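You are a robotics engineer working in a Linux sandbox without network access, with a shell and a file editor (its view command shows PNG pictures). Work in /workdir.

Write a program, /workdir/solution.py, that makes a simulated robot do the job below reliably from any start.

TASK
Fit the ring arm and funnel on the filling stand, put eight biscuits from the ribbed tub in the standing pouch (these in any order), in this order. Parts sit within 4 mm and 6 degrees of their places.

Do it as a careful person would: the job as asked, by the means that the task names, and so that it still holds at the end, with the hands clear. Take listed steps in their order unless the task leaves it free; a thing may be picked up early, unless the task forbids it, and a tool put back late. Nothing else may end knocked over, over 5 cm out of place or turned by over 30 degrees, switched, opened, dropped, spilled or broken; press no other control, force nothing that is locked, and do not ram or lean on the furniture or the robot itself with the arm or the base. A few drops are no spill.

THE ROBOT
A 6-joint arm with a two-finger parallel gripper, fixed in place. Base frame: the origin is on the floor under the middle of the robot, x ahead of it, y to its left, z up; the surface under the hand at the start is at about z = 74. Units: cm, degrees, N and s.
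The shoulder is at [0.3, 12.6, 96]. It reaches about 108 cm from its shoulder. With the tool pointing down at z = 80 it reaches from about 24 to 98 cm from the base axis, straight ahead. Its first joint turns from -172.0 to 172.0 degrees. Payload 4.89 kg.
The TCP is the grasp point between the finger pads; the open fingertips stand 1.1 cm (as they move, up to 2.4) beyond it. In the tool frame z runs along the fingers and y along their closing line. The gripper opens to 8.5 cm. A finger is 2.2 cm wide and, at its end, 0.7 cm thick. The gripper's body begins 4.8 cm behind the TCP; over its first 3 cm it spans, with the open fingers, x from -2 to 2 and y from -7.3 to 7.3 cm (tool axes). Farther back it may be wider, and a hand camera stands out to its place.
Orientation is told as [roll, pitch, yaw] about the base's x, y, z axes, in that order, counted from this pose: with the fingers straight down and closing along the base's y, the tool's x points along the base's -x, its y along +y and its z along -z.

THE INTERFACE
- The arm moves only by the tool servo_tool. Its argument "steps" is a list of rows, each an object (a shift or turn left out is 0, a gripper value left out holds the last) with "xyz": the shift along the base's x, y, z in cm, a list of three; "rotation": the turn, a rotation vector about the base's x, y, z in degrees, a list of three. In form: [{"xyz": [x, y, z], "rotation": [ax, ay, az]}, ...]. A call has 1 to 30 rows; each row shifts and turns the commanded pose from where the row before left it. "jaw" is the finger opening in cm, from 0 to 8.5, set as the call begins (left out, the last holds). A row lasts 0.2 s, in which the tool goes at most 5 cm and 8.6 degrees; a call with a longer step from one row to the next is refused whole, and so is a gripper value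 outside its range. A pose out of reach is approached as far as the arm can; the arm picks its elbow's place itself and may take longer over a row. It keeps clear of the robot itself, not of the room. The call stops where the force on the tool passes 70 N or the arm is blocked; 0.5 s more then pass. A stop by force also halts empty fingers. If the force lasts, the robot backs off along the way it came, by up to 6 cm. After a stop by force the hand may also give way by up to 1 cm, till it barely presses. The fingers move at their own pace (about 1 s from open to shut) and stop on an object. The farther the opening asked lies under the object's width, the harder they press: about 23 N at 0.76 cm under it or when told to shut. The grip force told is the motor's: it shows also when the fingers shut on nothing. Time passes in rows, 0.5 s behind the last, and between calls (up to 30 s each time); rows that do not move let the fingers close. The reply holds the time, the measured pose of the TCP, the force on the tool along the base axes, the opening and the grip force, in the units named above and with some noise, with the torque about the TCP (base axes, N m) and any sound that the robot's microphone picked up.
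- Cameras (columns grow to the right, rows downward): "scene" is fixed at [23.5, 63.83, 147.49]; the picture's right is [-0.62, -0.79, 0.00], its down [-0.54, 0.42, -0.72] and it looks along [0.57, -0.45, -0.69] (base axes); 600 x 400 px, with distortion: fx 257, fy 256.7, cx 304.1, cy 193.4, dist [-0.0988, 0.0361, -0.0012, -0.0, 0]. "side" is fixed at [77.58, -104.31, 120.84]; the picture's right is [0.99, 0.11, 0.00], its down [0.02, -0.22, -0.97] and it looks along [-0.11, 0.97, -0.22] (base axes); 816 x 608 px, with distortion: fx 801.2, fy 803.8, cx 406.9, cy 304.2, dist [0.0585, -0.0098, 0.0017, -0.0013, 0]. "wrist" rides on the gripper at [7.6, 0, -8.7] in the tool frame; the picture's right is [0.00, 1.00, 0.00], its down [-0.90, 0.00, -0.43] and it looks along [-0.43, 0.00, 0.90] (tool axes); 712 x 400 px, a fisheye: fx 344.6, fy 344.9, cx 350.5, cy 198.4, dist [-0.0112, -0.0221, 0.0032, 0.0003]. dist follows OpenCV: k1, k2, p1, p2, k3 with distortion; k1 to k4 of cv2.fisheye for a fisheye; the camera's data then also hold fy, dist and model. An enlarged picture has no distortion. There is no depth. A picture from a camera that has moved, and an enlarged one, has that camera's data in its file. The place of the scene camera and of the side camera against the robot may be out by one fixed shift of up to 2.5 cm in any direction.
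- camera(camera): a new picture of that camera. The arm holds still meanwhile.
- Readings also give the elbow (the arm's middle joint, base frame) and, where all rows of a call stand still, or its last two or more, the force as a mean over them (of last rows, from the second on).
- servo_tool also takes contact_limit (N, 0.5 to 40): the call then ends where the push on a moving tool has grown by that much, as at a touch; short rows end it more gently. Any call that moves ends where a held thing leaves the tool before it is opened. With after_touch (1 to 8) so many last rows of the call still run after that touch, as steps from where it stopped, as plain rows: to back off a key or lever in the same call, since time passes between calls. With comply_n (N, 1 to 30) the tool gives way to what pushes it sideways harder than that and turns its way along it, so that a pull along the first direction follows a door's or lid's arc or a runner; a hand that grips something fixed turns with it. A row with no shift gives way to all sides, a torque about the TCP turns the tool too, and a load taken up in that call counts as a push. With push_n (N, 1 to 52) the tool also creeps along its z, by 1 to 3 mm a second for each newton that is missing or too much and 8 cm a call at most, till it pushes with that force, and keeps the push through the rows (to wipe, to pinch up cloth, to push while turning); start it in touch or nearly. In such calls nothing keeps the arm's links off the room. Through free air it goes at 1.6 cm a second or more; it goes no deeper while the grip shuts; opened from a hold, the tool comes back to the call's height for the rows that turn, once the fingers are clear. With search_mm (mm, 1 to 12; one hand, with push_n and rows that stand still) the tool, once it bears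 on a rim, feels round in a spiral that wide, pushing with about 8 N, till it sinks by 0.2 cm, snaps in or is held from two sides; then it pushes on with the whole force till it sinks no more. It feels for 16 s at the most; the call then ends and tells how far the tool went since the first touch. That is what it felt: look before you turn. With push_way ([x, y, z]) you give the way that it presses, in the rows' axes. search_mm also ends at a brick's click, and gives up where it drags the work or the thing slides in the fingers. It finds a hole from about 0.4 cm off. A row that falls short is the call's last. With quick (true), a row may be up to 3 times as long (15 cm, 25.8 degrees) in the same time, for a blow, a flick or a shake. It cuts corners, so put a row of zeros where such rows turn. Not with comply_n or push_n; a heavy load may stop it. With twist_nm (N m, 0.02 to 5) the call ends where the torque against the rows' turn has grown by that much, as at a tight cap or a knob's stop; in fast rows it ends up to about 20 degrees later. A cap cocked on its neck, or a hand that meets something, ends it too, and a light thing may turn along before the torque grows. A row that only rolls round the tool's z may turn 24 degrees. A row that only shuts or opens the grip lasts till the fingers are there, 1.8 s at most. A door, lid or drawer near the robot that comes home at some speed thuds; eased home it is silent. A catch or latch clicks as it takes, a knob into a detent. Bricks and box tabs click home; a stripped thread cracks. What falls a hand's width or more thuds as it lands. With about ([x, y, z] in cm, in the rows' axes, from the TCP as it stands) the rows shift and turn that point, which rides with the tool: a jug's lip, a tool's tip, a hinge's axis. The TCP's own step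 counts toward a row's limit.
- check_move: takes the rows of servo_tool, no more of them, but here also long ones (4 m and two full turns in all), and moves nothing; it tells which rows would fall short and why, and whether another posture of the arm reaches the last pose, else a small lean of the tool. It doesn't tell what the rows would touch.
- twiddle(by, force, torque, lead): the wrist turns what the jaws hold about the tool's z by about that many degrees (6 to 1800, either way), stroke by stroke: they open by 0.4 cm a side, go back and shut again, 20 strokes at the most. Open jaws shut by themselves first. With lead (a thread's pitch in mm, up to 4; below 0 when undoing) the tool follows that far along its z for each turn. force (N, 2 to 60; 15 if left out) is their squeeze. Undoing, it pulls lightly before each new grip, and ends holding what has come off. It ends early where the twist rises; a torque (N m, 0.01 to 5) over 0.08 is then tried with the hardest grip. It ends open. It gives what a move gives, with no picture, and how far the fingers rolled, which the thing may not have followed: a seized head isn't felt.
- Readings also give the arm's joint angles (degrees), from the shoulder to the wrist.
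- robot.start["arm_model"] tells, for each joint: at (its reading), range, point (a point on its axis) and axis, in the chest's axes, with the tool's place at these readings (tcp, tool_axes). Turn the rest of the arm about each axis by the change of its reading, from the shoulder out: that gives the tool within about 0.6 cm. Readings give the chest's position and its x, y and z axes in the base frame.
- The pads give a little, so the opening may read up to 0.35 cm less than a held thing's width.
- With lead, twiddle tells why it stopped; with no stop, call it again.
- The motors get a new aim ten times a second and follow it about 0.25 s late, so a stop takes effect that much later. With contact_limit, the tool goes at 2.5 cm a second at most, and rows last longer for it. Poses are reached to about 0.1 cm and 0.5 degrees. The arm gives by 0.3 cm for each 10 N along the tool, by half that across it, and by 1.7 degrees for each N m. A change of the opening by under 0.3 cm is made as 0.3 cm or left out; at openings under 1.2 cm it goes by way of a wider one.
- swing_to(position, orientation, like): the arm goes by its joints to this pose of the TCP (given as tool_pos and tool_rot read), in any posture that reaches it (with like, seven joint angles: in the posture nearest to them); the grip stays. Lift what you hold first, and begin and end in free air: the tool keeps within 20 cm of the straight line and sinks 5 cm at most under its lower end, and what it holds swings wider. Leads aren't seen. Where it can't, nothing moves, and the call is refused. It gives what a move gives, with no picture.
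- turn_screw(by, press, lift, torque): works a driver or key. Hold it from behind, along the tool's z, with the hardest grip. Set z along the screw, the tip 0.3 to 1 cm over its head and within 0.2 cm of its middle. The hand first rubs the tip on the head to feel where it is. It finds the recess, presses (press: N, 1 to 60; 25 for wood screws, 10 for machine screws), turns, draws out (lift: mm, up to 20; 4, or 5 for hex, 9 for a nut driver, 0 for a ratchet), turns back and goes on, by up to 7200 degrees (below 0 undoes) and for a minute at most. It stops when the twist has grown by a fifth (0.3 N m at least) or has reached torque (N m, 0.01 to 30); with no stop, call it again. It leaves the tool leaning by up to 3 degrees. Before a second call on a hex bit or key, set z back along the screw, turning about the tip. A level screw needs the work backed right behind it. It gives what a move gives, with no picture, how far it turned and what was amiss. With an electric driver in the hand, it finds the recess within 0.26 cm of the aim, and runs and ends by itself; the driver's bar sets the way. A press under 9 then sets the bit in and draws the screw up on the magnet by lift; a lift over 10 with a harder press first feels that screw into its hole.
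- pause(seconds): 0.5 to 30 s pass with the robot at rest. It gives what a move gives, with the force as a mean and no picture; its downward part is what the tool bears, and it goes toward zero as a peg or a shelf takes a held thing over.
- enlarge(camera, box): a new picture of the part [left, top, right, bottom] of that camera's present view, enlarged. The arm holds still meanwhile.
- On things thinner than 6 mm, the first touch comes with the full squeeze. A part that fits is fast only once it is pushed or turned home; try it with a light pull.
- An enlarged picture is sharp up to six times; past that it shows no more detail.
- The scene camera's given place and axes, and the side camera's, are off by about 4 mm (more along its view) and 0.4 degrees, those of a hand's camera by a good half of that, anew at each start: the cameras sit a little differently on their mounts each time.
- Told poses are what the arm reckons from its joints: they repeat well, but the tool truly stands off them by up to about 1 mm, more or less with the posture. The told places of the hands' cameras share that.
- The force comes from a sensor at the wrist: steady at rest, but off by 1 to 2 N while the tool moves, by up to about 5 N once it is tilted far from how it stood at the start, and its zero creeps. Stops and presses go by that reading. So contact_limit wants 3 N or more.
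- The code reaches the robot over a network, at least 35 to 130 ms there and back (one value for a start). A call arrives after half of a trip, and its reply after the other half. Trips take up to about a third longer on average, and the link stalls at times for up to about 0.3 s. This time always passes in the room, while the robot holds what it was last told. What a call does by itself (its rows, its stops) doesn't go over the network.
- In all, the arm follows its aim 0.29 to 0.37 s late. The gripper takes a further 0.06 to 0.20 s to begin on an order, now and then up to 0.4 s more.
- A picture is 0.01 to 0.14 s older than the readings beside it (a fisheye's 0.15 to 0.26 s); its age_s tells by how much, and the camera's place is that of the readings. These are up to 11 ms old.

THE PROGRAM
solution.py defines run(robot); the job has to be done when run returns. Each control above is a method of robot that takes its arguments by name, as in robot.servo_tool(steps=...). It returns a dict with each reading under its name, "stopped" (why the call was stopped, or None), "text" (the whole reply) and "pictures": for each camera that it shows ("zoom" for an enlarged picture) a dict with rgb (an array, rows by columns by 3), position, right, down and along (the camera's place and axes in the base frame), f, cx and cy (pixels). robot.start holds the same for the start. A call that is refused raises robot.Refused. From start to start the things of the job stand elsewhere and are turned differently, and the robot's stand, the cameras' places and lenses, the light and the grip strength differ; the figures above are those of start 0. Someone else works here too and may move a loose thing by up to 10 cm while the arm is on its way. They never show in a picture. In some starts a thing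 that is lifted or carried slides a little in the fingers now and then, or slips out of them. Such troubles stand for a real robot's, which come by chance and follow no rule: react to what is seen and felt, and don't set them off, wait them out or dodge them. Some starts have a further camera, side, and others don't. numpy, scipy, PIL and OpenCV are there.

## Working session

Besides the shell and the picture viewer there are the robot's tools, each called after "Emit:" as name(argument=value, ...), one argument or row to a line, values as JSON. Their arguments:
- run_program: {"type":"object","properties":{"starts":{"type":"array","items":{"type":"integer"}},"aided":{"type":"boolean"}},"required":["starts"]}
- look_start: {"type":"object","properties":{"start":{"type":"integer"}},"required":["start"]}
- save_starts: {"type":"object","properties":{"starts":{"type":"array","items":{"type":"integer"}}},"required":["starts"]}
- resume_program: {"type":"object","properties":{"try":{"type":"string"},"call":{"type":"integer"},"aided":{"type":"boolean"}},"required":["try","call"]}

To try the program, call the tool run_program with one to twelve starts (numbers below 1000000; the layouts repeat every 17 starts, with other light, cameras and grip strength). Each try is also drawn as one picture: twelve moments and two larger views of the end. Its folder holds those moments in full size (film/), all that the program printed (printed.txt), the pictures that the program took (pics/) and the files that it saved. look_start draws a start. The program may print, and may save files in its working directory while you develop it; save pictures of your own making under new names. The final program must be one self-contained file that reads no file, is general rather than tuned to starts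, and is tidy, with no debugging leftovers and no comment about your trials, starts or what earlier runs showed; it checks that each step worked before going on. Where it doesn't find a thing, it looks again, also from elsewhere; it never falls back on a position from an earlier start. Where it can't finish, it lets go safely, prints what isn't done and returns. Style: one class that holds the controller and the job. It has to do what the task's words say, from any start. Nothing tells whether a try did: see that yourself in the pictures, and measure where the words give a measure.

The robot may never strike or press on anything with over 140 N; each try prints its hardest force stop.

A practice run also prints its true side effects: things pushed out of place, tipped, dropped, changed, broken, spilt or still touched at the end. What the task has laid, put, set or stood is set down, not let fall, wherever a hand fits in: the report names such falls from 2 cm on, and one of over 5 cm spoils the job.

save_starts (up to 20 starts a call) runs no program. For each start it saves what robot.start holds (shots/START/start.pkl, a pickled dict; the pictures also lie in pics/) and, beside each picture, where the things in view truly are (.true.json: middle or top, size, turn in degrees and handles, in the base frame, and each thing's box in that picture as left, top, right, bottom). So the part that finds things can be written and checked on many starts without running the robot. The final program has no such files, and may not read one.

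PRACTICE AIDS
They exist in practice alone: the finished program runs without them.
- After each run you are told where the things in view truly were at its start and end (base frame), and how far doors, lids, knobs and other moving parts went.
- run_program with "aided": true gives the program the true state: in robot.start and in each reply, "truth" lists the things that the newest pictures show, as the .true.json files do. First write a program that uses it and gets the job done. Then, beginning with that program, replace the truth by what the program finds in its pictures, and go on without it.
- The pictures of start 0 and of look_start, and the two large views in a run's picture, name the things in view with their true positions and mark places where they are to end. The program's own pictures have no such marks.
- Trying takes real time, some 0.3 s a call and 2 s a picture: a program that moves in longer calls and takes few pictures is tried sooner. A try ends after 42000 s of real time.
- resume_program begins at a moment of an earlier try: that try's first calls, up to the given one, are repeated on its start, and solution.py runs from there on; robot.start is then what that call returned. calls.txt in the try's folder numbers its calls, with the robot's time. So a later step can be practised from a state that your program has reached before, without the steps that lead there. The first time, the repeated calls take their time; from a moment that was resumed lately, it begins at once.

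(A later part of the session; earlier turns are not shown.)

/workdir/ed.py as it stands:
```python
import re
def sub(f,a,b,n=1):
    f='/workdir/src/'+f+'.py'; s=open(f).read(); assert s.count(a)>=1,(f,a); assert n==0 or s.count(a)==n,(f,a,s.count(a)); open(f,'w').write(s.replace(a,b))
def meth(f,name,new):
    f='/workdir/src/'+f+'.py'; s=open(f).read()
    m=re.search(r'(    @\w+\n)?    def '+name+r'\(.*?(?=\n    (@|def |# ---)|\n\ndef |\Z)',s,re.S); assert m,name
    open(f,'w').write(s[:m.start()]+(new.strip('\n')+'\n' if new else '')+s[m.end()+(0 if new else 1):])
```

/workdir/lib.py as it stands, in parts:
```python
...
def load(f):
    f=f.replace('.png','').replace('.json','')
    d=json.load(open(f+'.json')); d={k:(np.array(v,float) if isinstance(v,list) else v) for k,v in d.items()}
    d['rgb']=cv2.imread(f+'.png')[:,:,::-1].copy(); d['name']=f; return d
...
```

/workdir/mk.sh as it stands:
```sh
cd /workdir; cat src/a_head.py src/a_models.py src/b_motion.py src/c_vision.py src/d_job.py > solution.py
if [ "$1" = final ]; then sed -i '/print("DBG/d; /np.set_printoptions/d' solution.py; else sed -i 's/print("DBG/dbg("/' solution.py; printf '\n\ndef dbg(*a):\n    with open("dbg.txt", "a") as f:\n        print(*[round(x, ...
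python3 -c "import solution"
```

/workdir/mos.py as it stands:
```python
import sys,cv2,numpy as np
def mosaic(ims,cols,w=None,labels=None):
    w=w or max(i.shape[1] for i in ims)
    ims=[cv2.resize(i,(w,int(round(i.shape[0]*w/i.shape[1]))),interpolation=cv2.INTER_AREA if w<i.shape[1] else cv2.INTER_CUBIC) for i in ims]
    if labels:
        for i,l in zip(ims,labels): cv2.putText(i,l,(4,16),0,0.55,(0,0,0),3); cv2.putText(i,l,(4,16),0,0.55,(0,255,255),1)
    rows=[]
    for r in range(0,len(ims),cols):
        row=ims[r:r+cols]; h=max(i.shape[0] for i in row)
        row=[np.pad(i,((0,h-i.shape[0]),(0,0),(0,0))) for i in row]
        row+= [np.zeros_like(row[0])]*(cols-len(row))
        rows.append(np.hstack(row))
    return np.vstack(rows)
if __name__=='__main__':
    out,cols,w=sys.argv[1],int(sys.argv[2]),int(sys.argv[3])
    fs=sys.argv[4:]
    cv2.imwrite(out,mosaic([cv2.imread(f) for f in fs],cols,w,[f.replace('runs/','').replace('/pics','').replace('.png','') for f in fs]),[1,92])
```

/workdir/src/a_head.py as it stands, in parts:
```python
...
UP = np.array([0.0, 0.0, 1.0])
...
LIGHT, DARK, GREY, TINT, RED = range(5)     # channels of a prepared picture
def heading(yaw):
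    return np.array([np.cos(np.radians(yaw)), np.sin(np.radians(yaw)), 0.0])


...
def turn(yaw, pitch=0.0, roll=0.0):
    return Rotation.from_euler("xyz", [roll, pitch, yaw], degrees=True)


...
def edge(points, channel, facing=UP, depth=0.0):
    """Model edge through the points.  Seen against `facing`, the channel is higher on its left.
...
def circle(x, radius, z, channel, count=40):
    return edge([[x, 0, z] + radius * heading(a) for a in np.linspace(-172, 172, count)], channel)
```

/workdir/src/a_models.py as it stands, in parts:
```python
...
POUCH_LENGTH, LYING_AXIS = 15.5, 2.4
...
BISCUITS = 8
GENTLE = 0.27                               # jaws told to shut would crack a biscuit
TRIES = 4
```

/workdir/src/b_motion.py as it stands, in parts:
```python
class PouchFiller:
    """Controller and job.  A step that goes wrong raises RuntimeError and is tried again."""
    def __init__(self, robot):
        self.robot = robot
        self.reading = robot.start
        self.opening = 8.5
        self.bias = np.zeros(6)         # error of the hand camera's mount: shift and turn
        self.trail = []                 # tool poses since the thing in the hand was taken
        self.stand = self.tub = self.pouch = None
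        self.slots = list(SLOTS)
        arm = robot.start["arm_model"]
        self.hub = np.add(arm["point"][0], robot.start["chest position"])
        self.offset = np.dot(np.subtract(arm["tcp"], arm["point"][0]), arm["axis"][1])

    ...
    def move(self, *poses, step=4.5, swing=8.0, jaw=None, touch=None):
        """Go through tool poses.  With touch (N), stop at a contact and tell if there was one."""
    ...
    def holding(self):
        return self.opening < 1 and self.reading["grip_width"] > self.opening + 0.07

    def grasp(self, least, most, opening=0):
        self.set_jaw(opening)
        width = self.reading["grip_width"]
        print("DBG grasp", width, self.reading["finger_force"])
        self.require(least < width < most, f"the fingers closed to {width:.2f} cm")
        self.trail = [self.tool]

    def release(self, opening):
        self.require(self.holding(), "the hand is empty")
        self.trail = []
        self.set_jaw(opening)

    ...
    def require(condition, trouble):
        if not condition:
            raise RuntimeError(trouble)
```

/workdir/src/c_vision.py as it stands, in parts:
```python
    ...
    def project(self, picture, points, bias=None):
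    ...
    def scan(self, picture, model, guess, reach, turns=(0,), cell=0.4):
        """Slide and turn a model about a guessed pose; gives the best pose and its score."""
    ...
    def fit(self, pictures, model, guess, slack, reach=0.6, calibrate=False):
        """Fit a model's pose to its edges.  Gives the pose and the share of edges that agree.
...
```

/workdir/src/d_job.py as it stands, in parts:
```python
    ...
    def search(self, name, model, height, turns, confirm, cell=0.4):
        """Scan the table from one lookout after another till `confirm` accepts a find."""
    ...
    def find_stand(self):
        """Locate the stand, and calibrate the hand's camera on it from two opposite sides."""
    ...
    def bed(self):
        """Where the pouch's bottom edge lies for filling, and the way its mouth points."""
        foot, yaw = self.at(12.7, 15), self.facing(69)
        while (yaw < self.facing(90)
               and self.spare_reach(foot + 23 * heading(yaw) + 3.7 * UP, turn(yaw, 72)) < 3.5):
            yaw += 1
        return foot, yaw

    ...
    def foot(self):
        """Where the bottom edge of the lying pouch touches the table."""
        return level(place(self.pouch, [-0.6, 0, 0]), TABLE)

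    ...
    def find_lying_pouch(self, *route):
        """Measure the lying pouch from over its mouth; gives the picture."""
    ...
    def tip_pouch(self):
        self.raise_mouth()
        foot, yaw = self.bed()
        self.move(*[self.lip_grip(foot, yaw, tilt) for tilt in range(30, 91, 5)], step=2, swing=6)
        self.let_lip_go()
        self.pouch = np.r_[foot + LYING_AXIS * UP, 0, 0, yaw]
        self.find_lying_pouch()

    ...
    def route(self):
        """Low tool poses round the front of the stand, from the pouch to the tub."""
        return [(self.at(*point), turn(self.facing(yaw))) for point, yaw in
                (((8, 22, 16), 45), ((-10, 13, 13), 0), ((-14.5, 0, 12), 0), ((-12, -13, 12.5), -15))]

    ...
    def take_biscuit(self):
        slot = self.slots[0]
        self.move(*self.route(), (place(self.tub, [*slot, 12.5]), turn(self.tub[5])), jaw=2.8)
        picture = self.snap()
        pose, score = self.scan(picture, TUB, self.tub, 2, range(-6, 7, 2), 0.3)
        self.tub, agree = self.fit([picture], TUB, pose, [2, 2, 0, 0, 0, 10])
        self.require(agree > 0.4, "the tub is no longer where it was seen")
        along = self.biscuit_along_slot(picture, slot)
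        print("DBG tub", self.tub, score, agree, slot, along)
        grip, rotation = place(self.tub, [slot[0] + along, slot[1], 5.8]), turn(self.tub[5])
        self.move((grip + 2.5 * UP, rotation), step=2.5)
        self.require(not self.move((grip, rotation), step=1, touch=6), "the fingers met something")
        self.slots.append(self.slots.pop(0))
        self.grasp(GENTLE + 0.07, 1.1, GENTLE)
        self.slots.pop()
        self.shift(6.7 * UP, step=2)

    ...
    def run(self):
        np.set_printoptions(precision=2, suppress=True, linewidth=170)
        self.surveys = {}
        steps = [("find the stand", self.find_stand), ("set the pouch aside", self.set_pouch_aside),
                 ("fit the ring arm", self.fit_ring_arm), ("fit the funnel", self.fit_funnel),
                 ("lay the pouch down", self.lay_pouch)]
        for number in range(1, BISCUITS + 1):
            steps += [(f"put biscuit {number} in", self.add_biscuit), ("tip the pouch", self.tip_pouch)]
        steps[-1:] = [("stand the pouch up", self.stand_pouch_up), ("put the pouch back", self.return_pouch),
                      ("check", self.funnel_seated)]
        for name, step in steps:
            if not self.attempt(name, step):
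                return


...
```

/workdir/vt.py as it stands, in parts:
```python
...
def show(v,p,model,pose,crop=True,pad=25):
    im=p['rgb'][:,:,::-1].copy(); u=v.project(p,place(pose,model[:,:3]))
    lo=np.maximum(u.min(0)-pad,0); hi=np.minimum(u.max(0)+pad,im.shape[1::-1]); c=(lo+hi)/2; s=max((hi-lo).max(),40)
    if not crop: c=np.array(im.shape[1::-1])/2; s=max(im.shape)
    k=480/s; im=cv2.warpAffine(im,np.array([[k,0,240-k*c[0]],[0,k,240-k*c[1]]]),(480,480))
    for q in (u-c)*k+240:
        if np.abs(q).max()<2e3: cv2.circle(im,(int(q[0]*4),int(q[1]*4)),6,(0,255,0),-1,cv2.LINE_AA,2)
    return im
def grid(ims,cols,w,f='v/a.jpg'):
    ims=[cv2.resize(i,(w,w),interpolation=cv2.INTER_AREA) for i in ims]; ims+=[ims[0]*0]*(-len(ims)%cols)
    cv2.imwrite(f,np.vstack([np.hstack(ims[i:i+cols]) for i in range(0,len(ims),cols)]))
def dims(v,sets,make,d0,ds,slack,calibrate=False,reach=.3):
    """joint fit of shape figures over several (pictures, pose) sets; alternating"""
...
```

View /workdir/v/a.jpg

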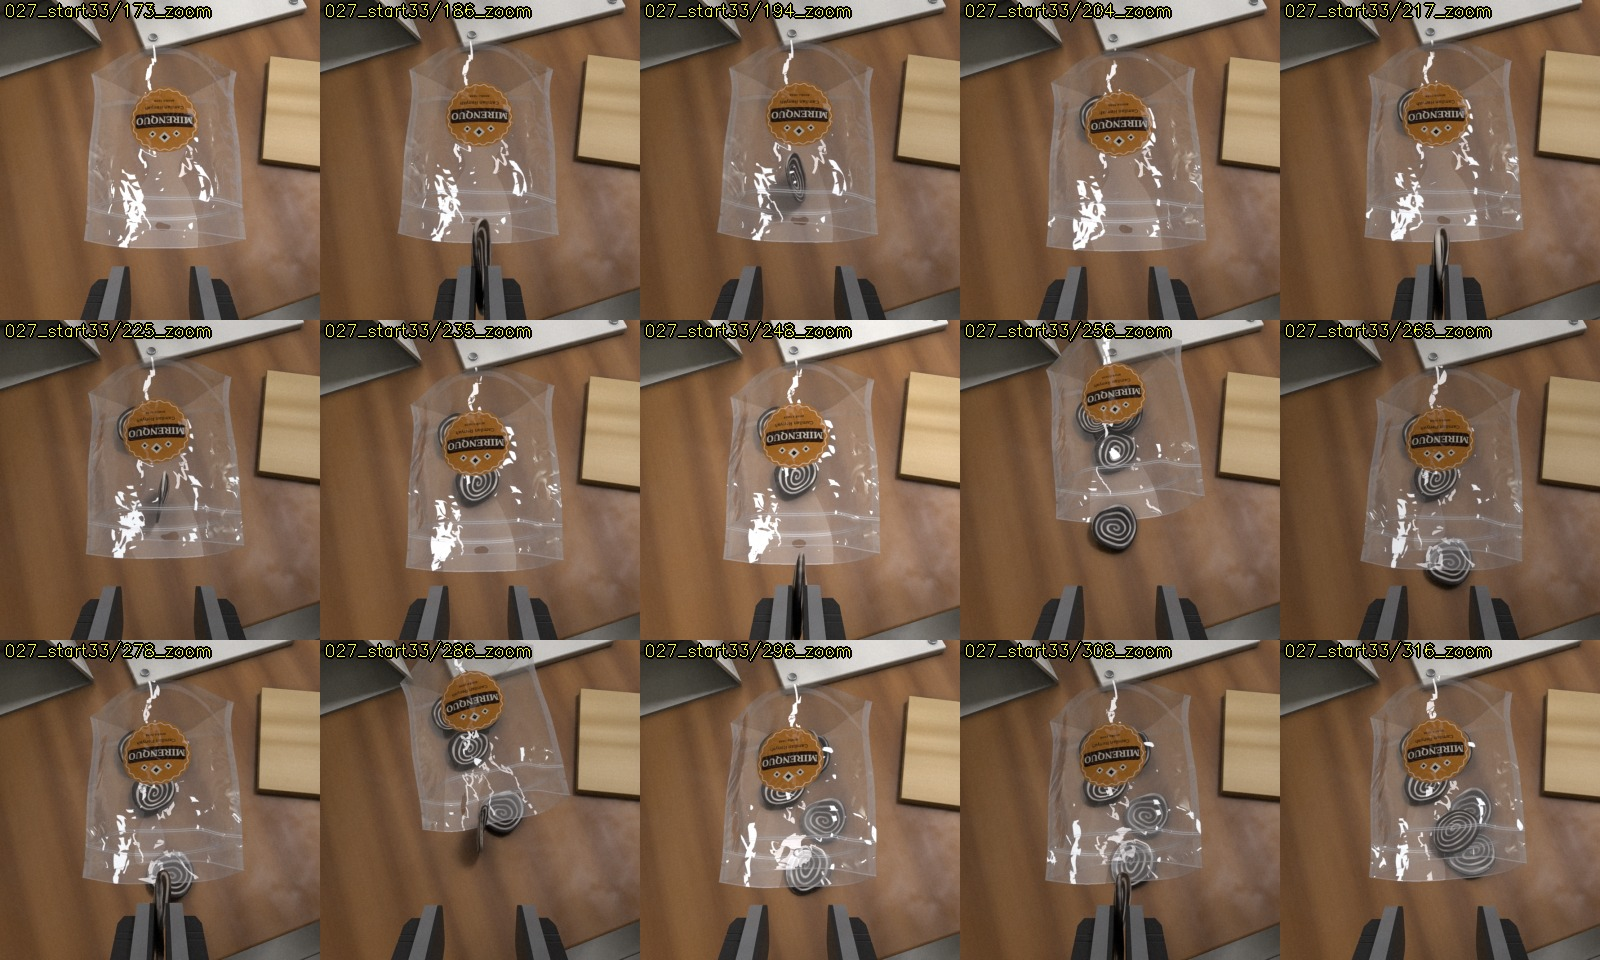

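```bash
cd /workdir && cat lib.py | head -30; ls runs/027_start33/pics/*.png | head -9 | xargs -n1 basename | tr '\n' ' '; ls runs/027_start42/pics/*.png | head -9 | xargs -n1 basename | tr '\n' ' '; grep -n " 359.1 s\| 358\.\| 359\." runs/027_start33/calls.txt; grep -n " 328.0 s\| 327\." runs/027_start42/calls.txt; grep "^ tub" runs/027_start33/dbg.txt | head -1;  grep "^ tub" runs/027_start42/dbg.txt | head -1; python3 - <<'E'
import pickle,glob
s=pickle.load(open(sorted(glob.glob('/workdir/shots/*/start.pkl'))[0],'rb')); print(s.keys())
E
```

```text
import json,cv2,numpy as np
from scipy.spatial.transform import Rotation as Rot
from scipy.optimize import least_squares
from scipy import ndimage as ndi
from mos import mosaic
np.set_printoptions(precision=3,suppress=True,linewidth=160)
def load(f):
    f=f.replace('.png','').replace('.json','')
    d=json.load(open(f+'.json')); d={k:(np.array(v,float) if isinstance(v,list) else v) for k,v in d.items()}
    d['rgb']=cv2.imread(f+'.png')[:,:,::-1].copy(); d['name']=f; return d
def axes(p): return np.array([p['right'],p['down'],p['along']])
def proj(p,P,cal=np.zeros(6)):
    q=(np.asarray(P,float)-p['position'])@axes(p).T
    q=(q-cal[:3])@Rot.from_rotvec(cal[3:],degrees=True).as_matrix()
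    return q[...,:2]/q[...,2:]*p['f']+[p['cx'],p['cy']]
def tri(obs,cal=np.zeros(6),x0=(70,0,80)):
    r=least_squares(lambda P:np.concatenate([proj(p,P,cal)-u for p,u in obs]),x0); return r.x,np.abs(r.fun).max()
def back(p,u,z):
    d=np.r_[(np.asarray(u,float)-[p['cx'],p['cy']])/p['f'],1]@axes(p); return p['position']+d*(z-p['position'][2])/d[2]
def seg(a,b,n=12,m=0.12):
    a,b=np.array(a,float),np.array(b,float); t=np.linspace(m,1-m,n)[:,None]
    return a+(b-a)*t, np.tile((b-a)/np.linalg.norm(b-a),(n,1))
def cat(L): return np.vstack([a for a,b in L]),np.vstack([b for a,b in L])
def edges(p,u,n,w):
    if 'sm' not in p: p['sm']=cv2.GaussianBlur(np.sqrt(p['rgb'].astype(np.float32)),(0,0),1.0)
    s=np.arange(-w,w+.01,.5); q=(u[:,None]+n[:,None]*s[None,:,None]).astype(np.float32)
    v=cv2.remap(p['sm'],q[...,0],q[...,1],cv2.INTER_LINEAR,borderMode=cv2.BORDER_REPLICATE)
    g=np.linalg.norm(np.gradient(v,axis=1),axis=2); g=ndi.gaussian_filter1d(g,1.0,axis=1)
    i=g[:,1:-1].argmax(1)+1; r=np.arange(len(u)); a,b,c=g[r,i-1],g[r,i],g[r,i+1]
    d=s[i]+.5*np.clip(.5*(a-c)/np.minimum(a-2*b+c,-1e-9),-1,1)
000_scene.png 000_side.png 000_wrist.png 003_wrist.png 007_zoom.png 011_zoom.png 015_zoom.png 019_zoom.png 023_zoom.png 000_scene.png 000_side.png 000_wrist.png 003_wrist.png 007_zoom.png 011_zoom.png 015_zoom.png 019_zoom.png 023_zoom.png 197:197 358.0 s servo_tool
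198:198 359.1 s pause
199:199 359.1 s enlarge
181:181 328.0 s pause
 tub [ 77.86  -1.9   74.     0.     0.   -54.21] 0.71 0.6 (-3.2, 6.1) 0.2
 tub [ 86.04  -2.5   74.     0.     0.   -56.  ] 0.74 0.69 (-3.2, 6.1) 0.2
dict_keys(['stopped', 'text', 'clock', 'tool_pos', 'tool_rot', 'contact_force', 'wrist_torque', 'grip_width', 'finger_force', 'joint angles', 'elbow', 'chest position', 'chest axes', 'pictures', 'arm_model'])
```

```bash
cd /workdir && python3 - <<'E'
from ed import *
sub('a_models','GENTLE = 0.27  ','GENTLE = 0.41  ')
sub('b_motion','''        return self.opening < 1 and self.reading["grip_width"] > self.opening + 0.07''','''        return (self.opening < 1 and self.reading["grip_width"] > 0.07
                and self.reading["finger_force"] > 0.8)''')
sub('b_motion','''        self.require(least < width < most, f"the''','''        self.require(self.holding() and least < width < most, f"the''')
sub('d_job','self.grasp(GENTLE + 0.07, 1.1, GENTLE)','self.grasp(0.3, 1.1, GENTLE)')
sub('b_motion','''        self.stand = self.tub''','''        self.surveys = {}               # pictures from the lookouts
        self.stand = self.tub''')
sub('d_job','''linewidth=170)
        self.surveys = {}
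''','''linewidth=170)
''')
E
cat > state.py <<'E'
import sys,glob,pickle,re,numpy as np
from lib import load
import solution as S
d='runs/'+sys.argv[1]
F=iter([f for f in sorted(glob.glob(d+'/pics/*.png')) if '/000_' not in f])
class R: start=pickle.load(open(sorted(glob.glob('shots/*/start.pkl'))[0],'rb'))
class P(S.PouchFiller):
    def travel(s,*a,**k): pass
    def snap(s,*a): return load(next(F))
p=P(R); p.find_stand()
tub=[l for l in open(d+'/dbg.txt') if l.startswith(' tub')][0]; tub=[float(v) for v in re.search(r'\[(.*?)\]',tub).group(1).split()]
print(f"""

def resumed(robot):
    np.set_printoptions(precision=2, suppress=True, linewidth=170)
    p=PouchFiller(robot); p.stand=np.array({np.round(p.stand,3).tolist()}); p.bias=np.array({np.round(p.bias,3).tolist()}); p.tub=np.array({tub})
    if 'wrist' not in robot.start['pictures']: robot.start['pictures'].update(robot.camera(camera='wrist')['pictures'])
    p.opening=robot.start['grip_width']; foot,yaw=p.bed(); p.pouch=np.r_[foot+LYING_AXIS*UP,0,0,yaw]
    return p
def zoom(p,P,rad,cam='scene'):
    k=p.robot.start['pictures'].get(cam) or p.robot.start['pictures'].setdefault(cam,p.robot.camera(camera=cam)['pictures'][cam])
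    q=np.array([k['right'],k['down'],k['along']])@(P-np.array(k['position'])); u=q[:2]/q[2]*k['f']+[k['cx'],k['cy']]; h=rad/q[2]*k['f']
    return p.robot.enlarge(camera=cam,box=[int(v) for v in (*(u-h),*(u+h))])
""")
E
sh mk.sh && python3 state.py 027_start33 > st33.py && python3 state.py 027_start42 > st42.py && python3 state.py 027_start28 > st28.py && python3 state.py 027_start30 > st30.py; head -5 st33.py | tail -1;  head -5 st42.py | tail -1
cat > e1.py <<'E'
def run(robot):
    p=resumed(robot); p.slots=p.slots[N0:]; p.find_lying_pouch()
    for n in range(2):
        p.take_biscuit(); p.find_lying_pouch(*p.route()[::-1])
        yaw=p.pouch[5]; out=heading(yaw); lip=p.foot()+POUCH_LENGTH*out
        def at(x,z,pitch,roll): return lip+x*out+z*UP, turn(yaw,pitch)*turn(-roll)
        def see(): p.snap(lip+2*UP,9); print(p.reading['contact_force'],p.reading['grip_width'],p.reading['finger_force'])
        p.move(at(8,6.6,63,90),step=3); see()
        p.move(at(5.5,5.3,63,90),step=1.2); see()
        p.move(at(1.2,3.5,63,90),step=1.2); see()
        p.move(at(0.3,3.3,72,40),step=1.2); see()
        p.release(1.8); see()
        p.move(at(5,3.4,72,40),step=1.2); see()
        p.find_lying_pouch(); p.tip_pouch()
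E
cat st33.py e1.py >> solution.py; echo "N0=4" >> solution.py
```

```text
    p=PouchFiller(robot); p.stand=np.array([70.846, 22.765, 74.0, 0.0, 0.0, 45.219]); p.bias=np.array([0.075, -0.167, -0.094, -0.047, -0.003, -0.006]); p.tub=np.array([77.86, -1.9, 74.0, 0.0, 0.0, -54.21])
    p=PouchFiller(robot); p.stand=np.array([85.006, 22.802, 74.0, 0.0, 0.0, 44.812]); p.bias=np.array([-0.002, -0.193, -0.454, 0.137, 0.086, 0.039]); p.tub=np.array([86.04, -2.5, 74.0, 0.0, 0.0, -56.0])
```

Emit:
resume_program(
  try="027_start33",
  call=198,
)

```text
start 33: the program ran to its end; ended at 486 s after 88 calls; force stops 0; side effects: fill pouch was pushed out of place; picture: runs/030_start33/film.png
truly, at the start (base frame, cm): ring arm middle [41.3, 26.2, 76.4], turned -47.0 degrees; wide funnel middle [59.0, 44.2, 78.3], turned -21.0 degrees; biscuit middle [81.4, -3.8, 76.3], turned -53.0 degrees; standing pouch middle [64.3, 16.3, 82.0]; biscuit middle [80.9, 3.7, 76.4], turned -53.0 degrees; biscuit middle [74.5, -8.0, 76.3], turned -64.0 degrees; biscuit middle [77.1, 2.1, 76.3], turned -64.0 degrees; biscuit middle [74.4, -0.9, 76.4], turned -53.0 degrees; biscuit middle [71.1, -3.1, 76.3], turned -53.0 degrees; biscuit middle [84.2, -1.0, 76.3], turned -64.0 degrees; biscuit middle [78.2, -6.2, 76.3], turned -53.0 degrees
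truly, at the end (base frame, cm): ring arm middle [66.2, 18.1, 95.2], turned -45.0 degrees; wide funnel middle [64.4, 16.3, 95.2], turned -21.0 degrees; biscuit middle [60.6, 38.1, 75.7], turned 98.0 degrees; standing pouch middle [58.8, 42.6, 76.9]; biscuit middle [63.9, 38.0, 76.3], turned 139.0 degrees; biscuit middle [62.2, 37.6, 76.3], turned 73.0 degrees; biscuit middle [62.0, 39.7, 74.7], turned 94.0 degrees; biscuit middle [59.7, 38.5, 74.6], turned 26.0 degrees; biscuit middle [63.0, 39.2, 75.5], turned 22.0 degrees; biscuit middle [74.5, -7.9, 76.3], turned -64.0 degrees; biscuit middle [78.2, -6.2, 76.3], turned -53.0 degrees; ring rest middle [44.0, 29.6, 75.0], turned -72.0 degrees
[2.3, 0.4, -0.2] 0.56 5.6
[2.1, 0.5, -0.4] 0.56 5.7
[1.8, 0.9, -0.4] 0.56 5.7
[2.1, 0.3, 0.1] 0.56 5.8
[2.1, 0.2, 0.0] 1.78 0.1
[2.7, 0.0, -0.5] 1.78 0.0
[2.1, 0.6, -0.2] 0.56 5.8
[2.1, 0.6, -0.1] 0.56 5.5
[2.1, 0.6, -0.1] 0.56 5.8
[2.4, 0.4, 0.2] 0.56 5.9
[2.5, 0.3, 0.0] 1.78 0.0
[2.7, 0.2, 0.0] 1.78 0.0
```

```bash
cd /workdir && grep lying runs/030_start33/dbg.txt; python3 mos.py v/a.jpg 5 320 $(ls runs/030_start33/pics/*zoom.png | tail -18)
```

```text
 lying [0.67 0.05 2.4 ] [ 12.     0.   117.85] 0.72 0.54
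 lying [0.76 0.1  2.4 ] [ 12.05   0.   117.77] 0.74 0.61
 lying [0.84 0.15 2.4 ] [ 12.47   0.   117.26] 0.75 0.58
 lying [ 0.52 -0.1   2.4 ] [ 10.87   0.   118.55] 0.81 0.46
 lying [ 0.62 -0.06  2.4 ] [ 11.53   0.   118.04] 0.78 0.57
 lying [ 0.1  -0.21  2.4 ] [ 12.16   0.   120.34] 0.78 0.53
 lying [0.47 0.31 2.4 ] [ 15.95   0.   117.2 ] 0.71 0.53
```

View /workdir/v/a.jpg

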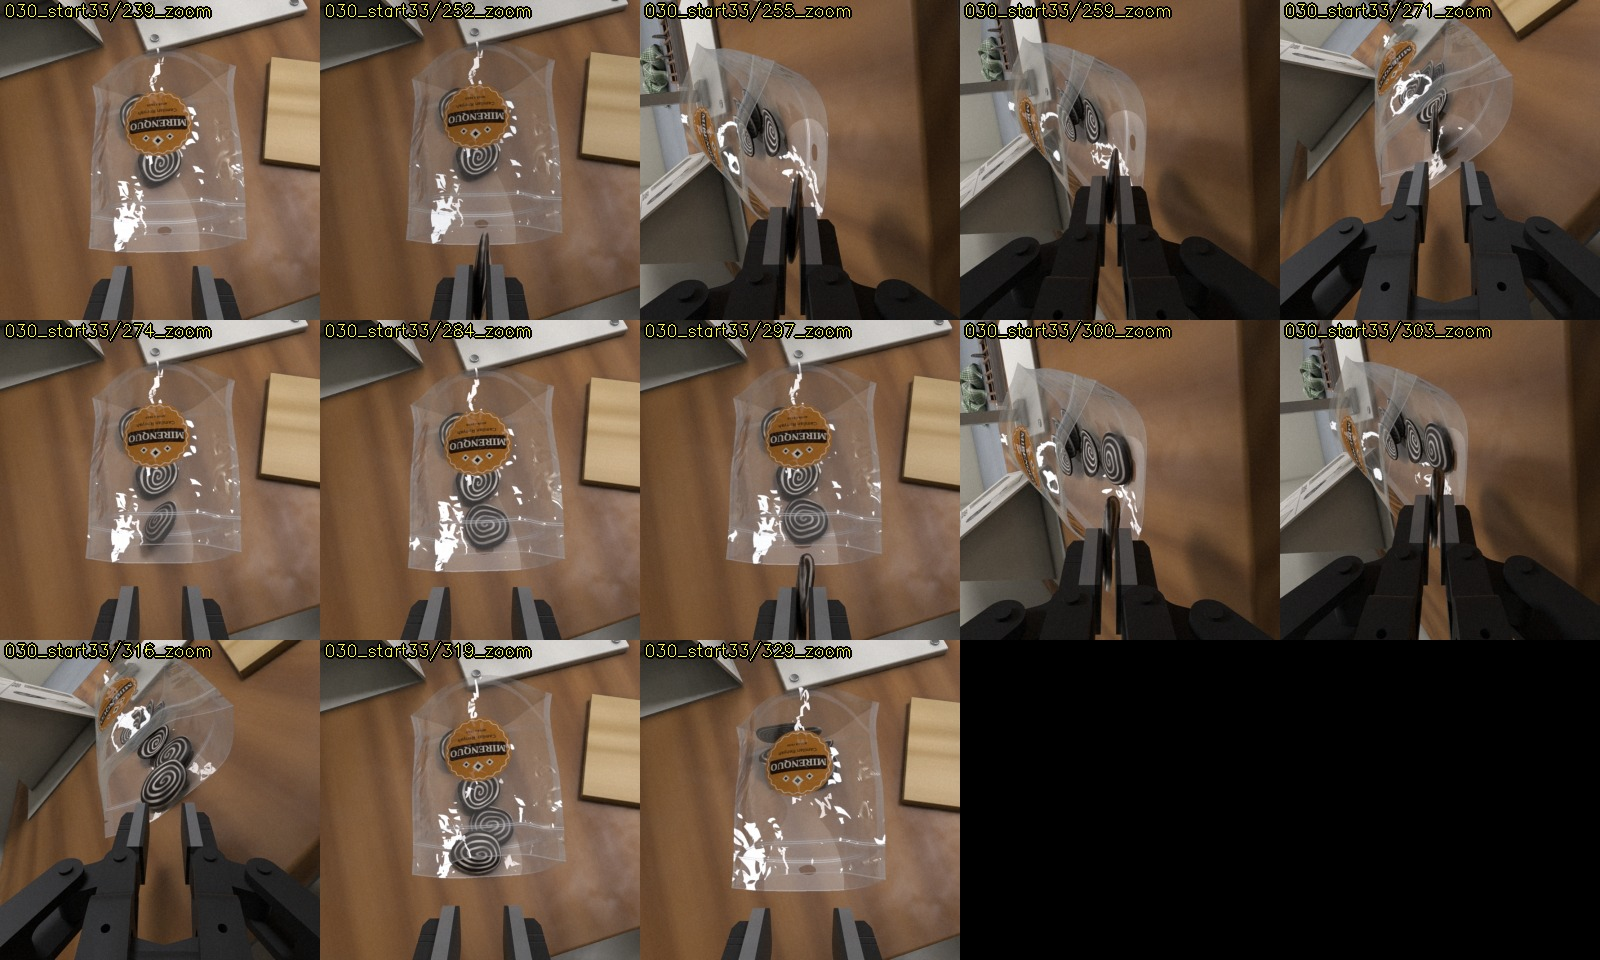

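```bash
cd /workdir && python3 - <<'E'
import cv2,glob,numpy as np
F=[f for f in sorted(glob.glob('runs/030_start33/pics/*wrist.png'))]; print([f[-13:-10] for f in F])
F=[f for f in F if 260<int(f[-13:-10])<271 or 303<int(f[-13:-10])<316]
I=[cv2.resize(cv2.imread(f)[20:380,170:530],(480,480)) for f in F]
cv2.imwrite('v/a.jpg',np.vstack([np.hstack(I[:3]),np.hstack(I[3:6])]))
E
```

```text
['236', '243', '262', '265', '268', '288', '306', '309', '313']
```

View /workdir/v/a.jpg

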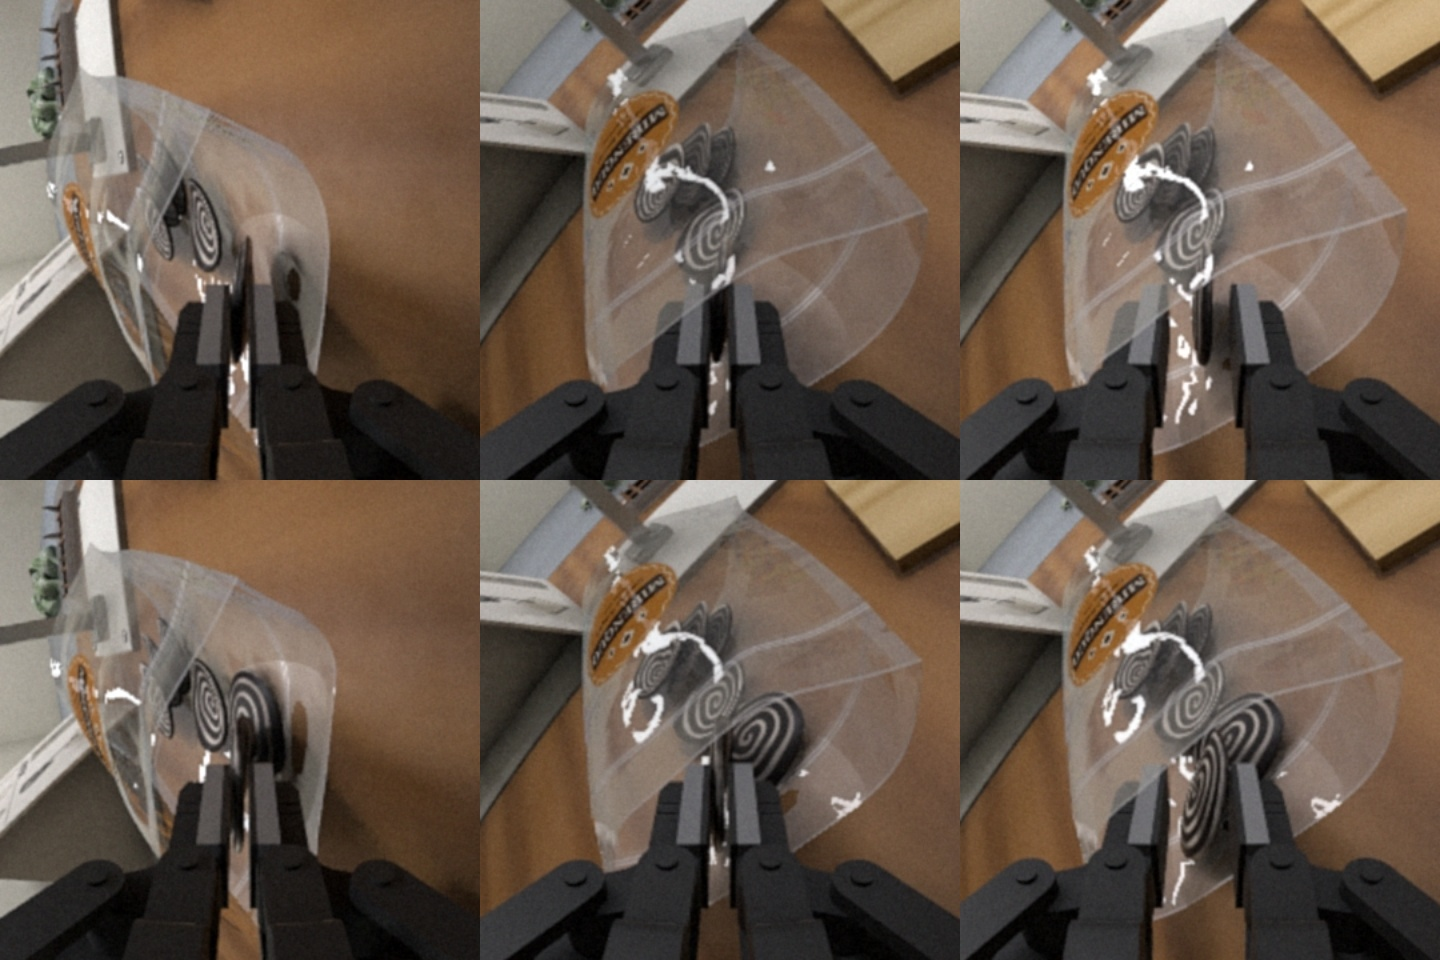

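```bash
cd /workdir && cat > rect.py <<'E'
import glob,pickle,numpy as np,cv2
from lib import load
import solution as S
class R: start=pickle.load(open(sorted(glob.glob('shots/*/start.pkl'))[0],'rb'))
def rect(p,pic,O,U,V,ur,vr,k=30):
    u=np.arange(*ur,1/k); v=np.arange(*vr,1/k)[::-1]
    P=O+u[None,:,None]*U+v[:,None,None]*V; px=p.project(pic,P).astype(np.float32)
    im=cv2.remap(pic['rgb'][:,:,::-1].copy(),px[...,0],px[...,1],cv2.INTER_LINEAR)
    for a in range(int(np.ceil(ur[0])),int(ur[1])):
        for b in range(int(np.ceil(vr[0])),int(vr[1])): cv2.circle(im,(int((a-ur[0])*k),int((vr[1]-b)*k)),2 if a%5==0 and b%5==0 else 1,(0,255,0) if a and b else (0,0,255),-1)
    return im
E
python3 - <<'E'
from rect import *
p=S.resumed(R); foot,yaw=p.bed(); I=[]
for n,d,y in ((255,(.76,.1),117.8),(271,(.8,.12),117.5),(300,(.62,-.06),118),(316,(.1,-.2),120.3)):
    O=foot+S.turn(yaw).apply([*d,0])+15.5*S.heading(y)
    I.append(rect(p,load(f'runs/030_start33/pics/{n}_zoom'),O,S.heading(y+90),S.UP,(-9,9),(-2,9),40))
cv2.imwrite('v/a.jpg',np.vstack([np.hstack(I[:2]),np.hstack(I[2:])]))
E
```

```text
(no output)
```

View /workdir/v/a.jpg

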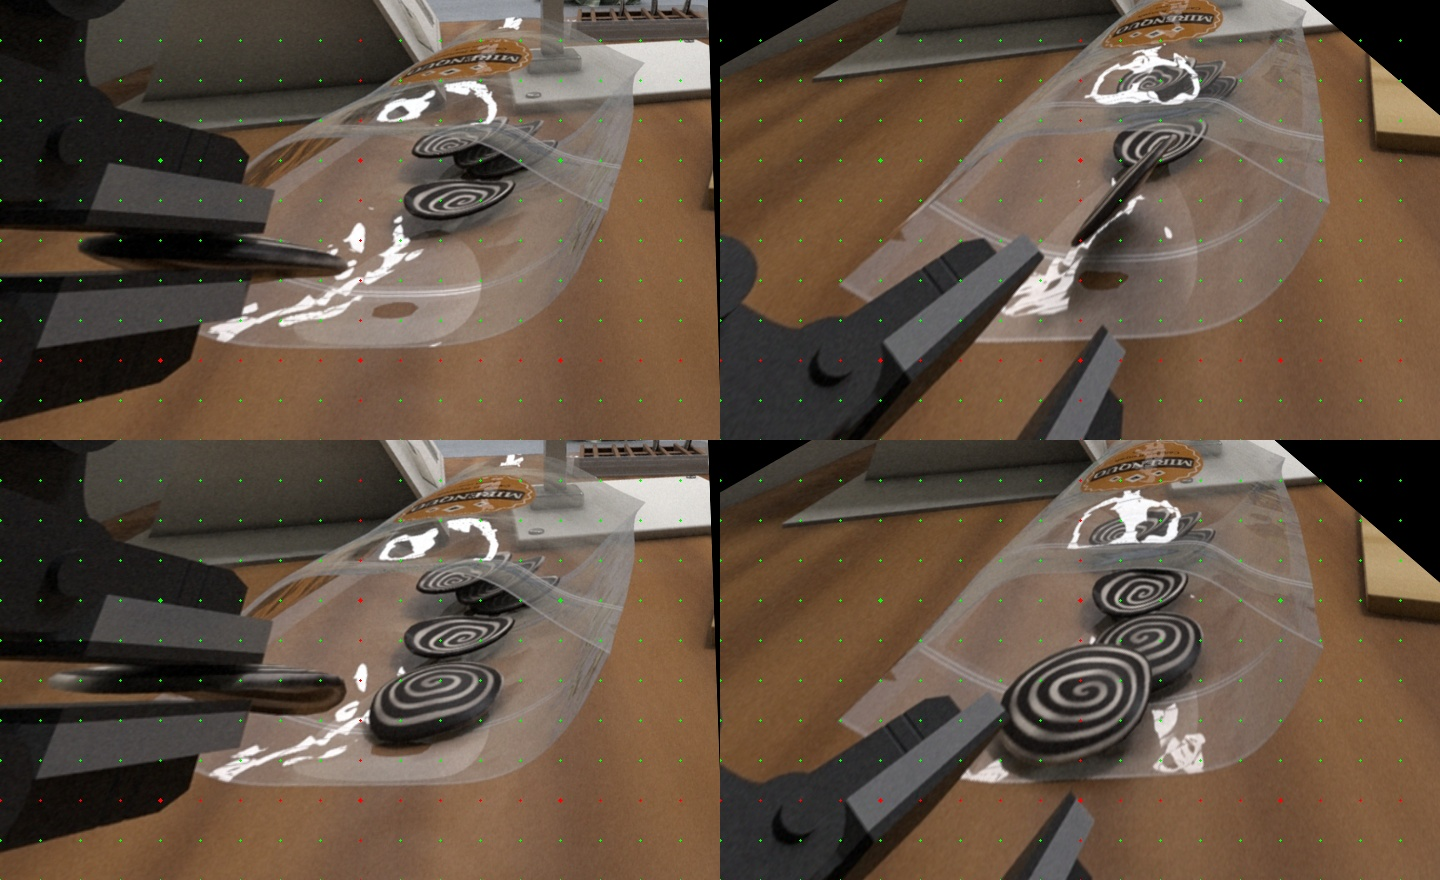

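```bash
cd /workdir && sh mk.sh && for s in 32 35; do python3 state.py 027_start$s > st$s.py; done; cat > t6.py <<'E'
from rect import *
from solution import *
from vt import show,grid,dims
def outline(d=3.2,w0=6.3,w1=6.6,c=0.0,k=0.0):
    z,y=np.linspace(1.5,10,12),np.linspace(-5.8,5.8,20)
    seam=np.c_[k*z/10,np.interp(z,[1,10],[w0,w1]),z]; X=np.array([1.,0,0])
    return np.vstack([edge(seam,GREY,X),edge(seam[::-1]*[1,-1,1],GREY,X),edge(np.c_[d*(1-(y/6.4)**2),y,c*(y/6.4)**2],GREY)])
I=[]
for s in (28,30,32,33,35):
    exec(open(f'st{s}.py').read()); p=resumed(R); foot,yaw=p.bed(); g=np.r_[foot+2.1*heading(yaw),0,0,yaw]
    P=[load(f) for f in sorted(glob.glob(f'runs/027_start{s}/pics/*.png'))[-4:]]
    M=outline()
    for pic in (P[0],P[2]):
        f,sc=p.scan(pic,M,g,12,range(-40,41,4),0.3); q,ag=p.fit([pic],M,f,[2,2,0,5,0,10]); print(s,turn(-yaw).apply((q-g)[:3]),(q-g)[3:],round(sc,2),round(ag,2)); I.append(show(p,pic,M,q,pad=70))
grid(I[::2]+I[1::2],5,320)
E
python3 t6.py
```

```text
28 [-0.41 -0.09  0.  ] [  2.09   0.   -10.57] 0.71 0.59
28 [-0.44  0.22  0.  ] [ 1.15  0.   -3.42] 0.83 0.75
30 [-0.86 -0.5   0.  ] [  0.44   0.   -12.51] 0.76 0.59
30 [-0.72  0.09  0.  ] [1.39 0.   3.42] 0.85 0.7
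32 [-0.29  0.8   0.  ] [-2.03  0.   22.02] 0.8 0.52
32 [-0.22  0.28  0.  ] [1.96 0.   0.76] 0.77 0.61
33 [-0.51  0.71  0.  ] [-1.98  0.   20.95] 0.78 0.59
33 [-1.63  0.36  0.  ] [ 3.24  0.   -4.77] 0.73 0.64
35 [-0.62 -0.22  0.  ] [  1.66   0.   -15.4 ] 0.69 0.52
35 [-0.55  0.27  0.  ] [ 2.26  0.   -2.75] 0.83 0.64
```

View /workdir/v/a.jpg

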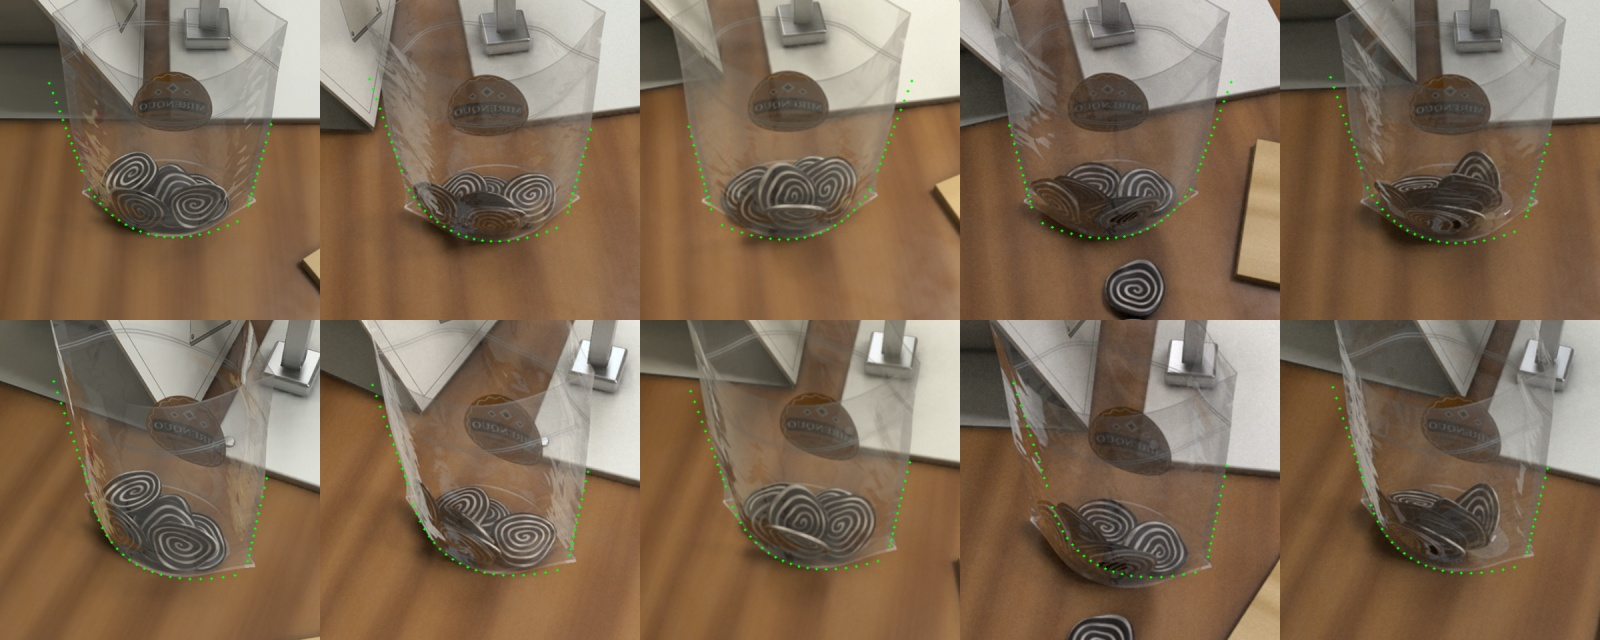

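```bash
cd /workdir && cat > t6.py <<'E'
from rect import *
from solution import *
from vt import show,grid,dims
def outline(d=3.4,w0=5.7,w1=5.9,c=0.0,k=0.0):
    z,y=np.linspace(2,11,12),np.linspace(-5.8,5.8,20)
    seam=np.c_[k*z/10,np.interp(z,[2,11],[w0,w1]),z]; X=np.array([1.,0,0])
    return np.vstack([edge(seam,GREY,X),edge(seam[::-1]*[1,-1,1],GREY,X),edge(np.c_[d*np.cos(y/4.1)+c,y,0*y],GREY)])
I=[];sets=[]
for s in (28,30,32,33,35):
    exec(open(f'st{s}.py').read()); p=resumed(R); foot,yaw=p.bed(); g=np.r_[foot+2.1*heading(yaw),0,0,yaw]
    P=[load(f) for f in sorted(glob.glob(f'runs/027_start{s}/pics/*.png'))[-4:]]
    M=outline()
    for pic in (P[0],P[2]):
        f,sc=p.scan(pic,M,g,12,range(-40,41,4),0.3); q,ag=p.fit([pic],M,f,[2,2,0,5,0,10]); print(s,turn(-yaw).apply((q-g)[:3]),(q-g)[3:],round(sc,2),round(ag,2)); I.append(show(p,pic,M,q,pad=70))
    sets.append(([P[0],P[2]],g+np.r_[-.5*heading(yaw),0,0,0],p.bias))
dims(p,sets,outline,[3.4,5.7,5.9,0,0],[1,1,1,1,1],[2,2,0,5,0,10],reach=.7)
grid(I[::2]+I[1::2],5,320)
E
python3 t6.py
```

```text
28 [-0.56  0.62  0.  ] [-0.1   0.    4.97] 0.66 0.64
28 [-0.61  0.49  0.  ] [-0.54  0.    3.98] 0.76 0.77
30 [-0.97  0.72  0.  ] [ 2.61  0.   12.02] 0.83 0.48
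30 [-0.91  0.51  0.  ] [ 1.36  0.   13.62] 0.89 0.75
32 [-0.32 -0.35  0.  ] [-3.    0.    1.65] 0.84 0.64
32 [-0.43  0.75  0.  ] [ 1.13  0.   13.53] 0.88 0.64
33 [-3.25  1.75  0.  ] [  2.17   0.   -39.41] 0.61 0.5
33 [-0.64  0.18  0.  ] [  5.9    0.   -11.36] 0.61 0.45
35 [-0.89  1.17  0.  ] [-1.46  0.   19.63] 0.76 0.61
35 [-0.72  0.69  0.  ] [1.4  0.   9.84] 0.85 0.68
[ 68.94  43.98  74.    -0.36   0.   129.42]  [ 3.51  6.24  6.1   0.05 -0.19] 0.6
[ 68.99  38.03  74.    -4.22   0.   124.63]  [ 3.3   5.48  6.24 -0.94 -0.67] 1.31
[ 58.    40.79  74.    -0.58   0.   128.06]  [ 3.45  6.13  5.97 -0.15 -0.08] 0.55
[ 61.42  37.54  74.     0.21   0.   123.09]  [ 3.57  6.17  6.25 -0.76 -1.92] 1.03
[ 72.21  40.47  74.    -0.41   0.   131.62]  [ 3.42  6.11  5.88 -0.12 -0.08] 0.51
median [ 3.45  6.13  6.1  -0.15 -0.19] sd [0.09 0.28 0.15 0.39 0.7 ]
```

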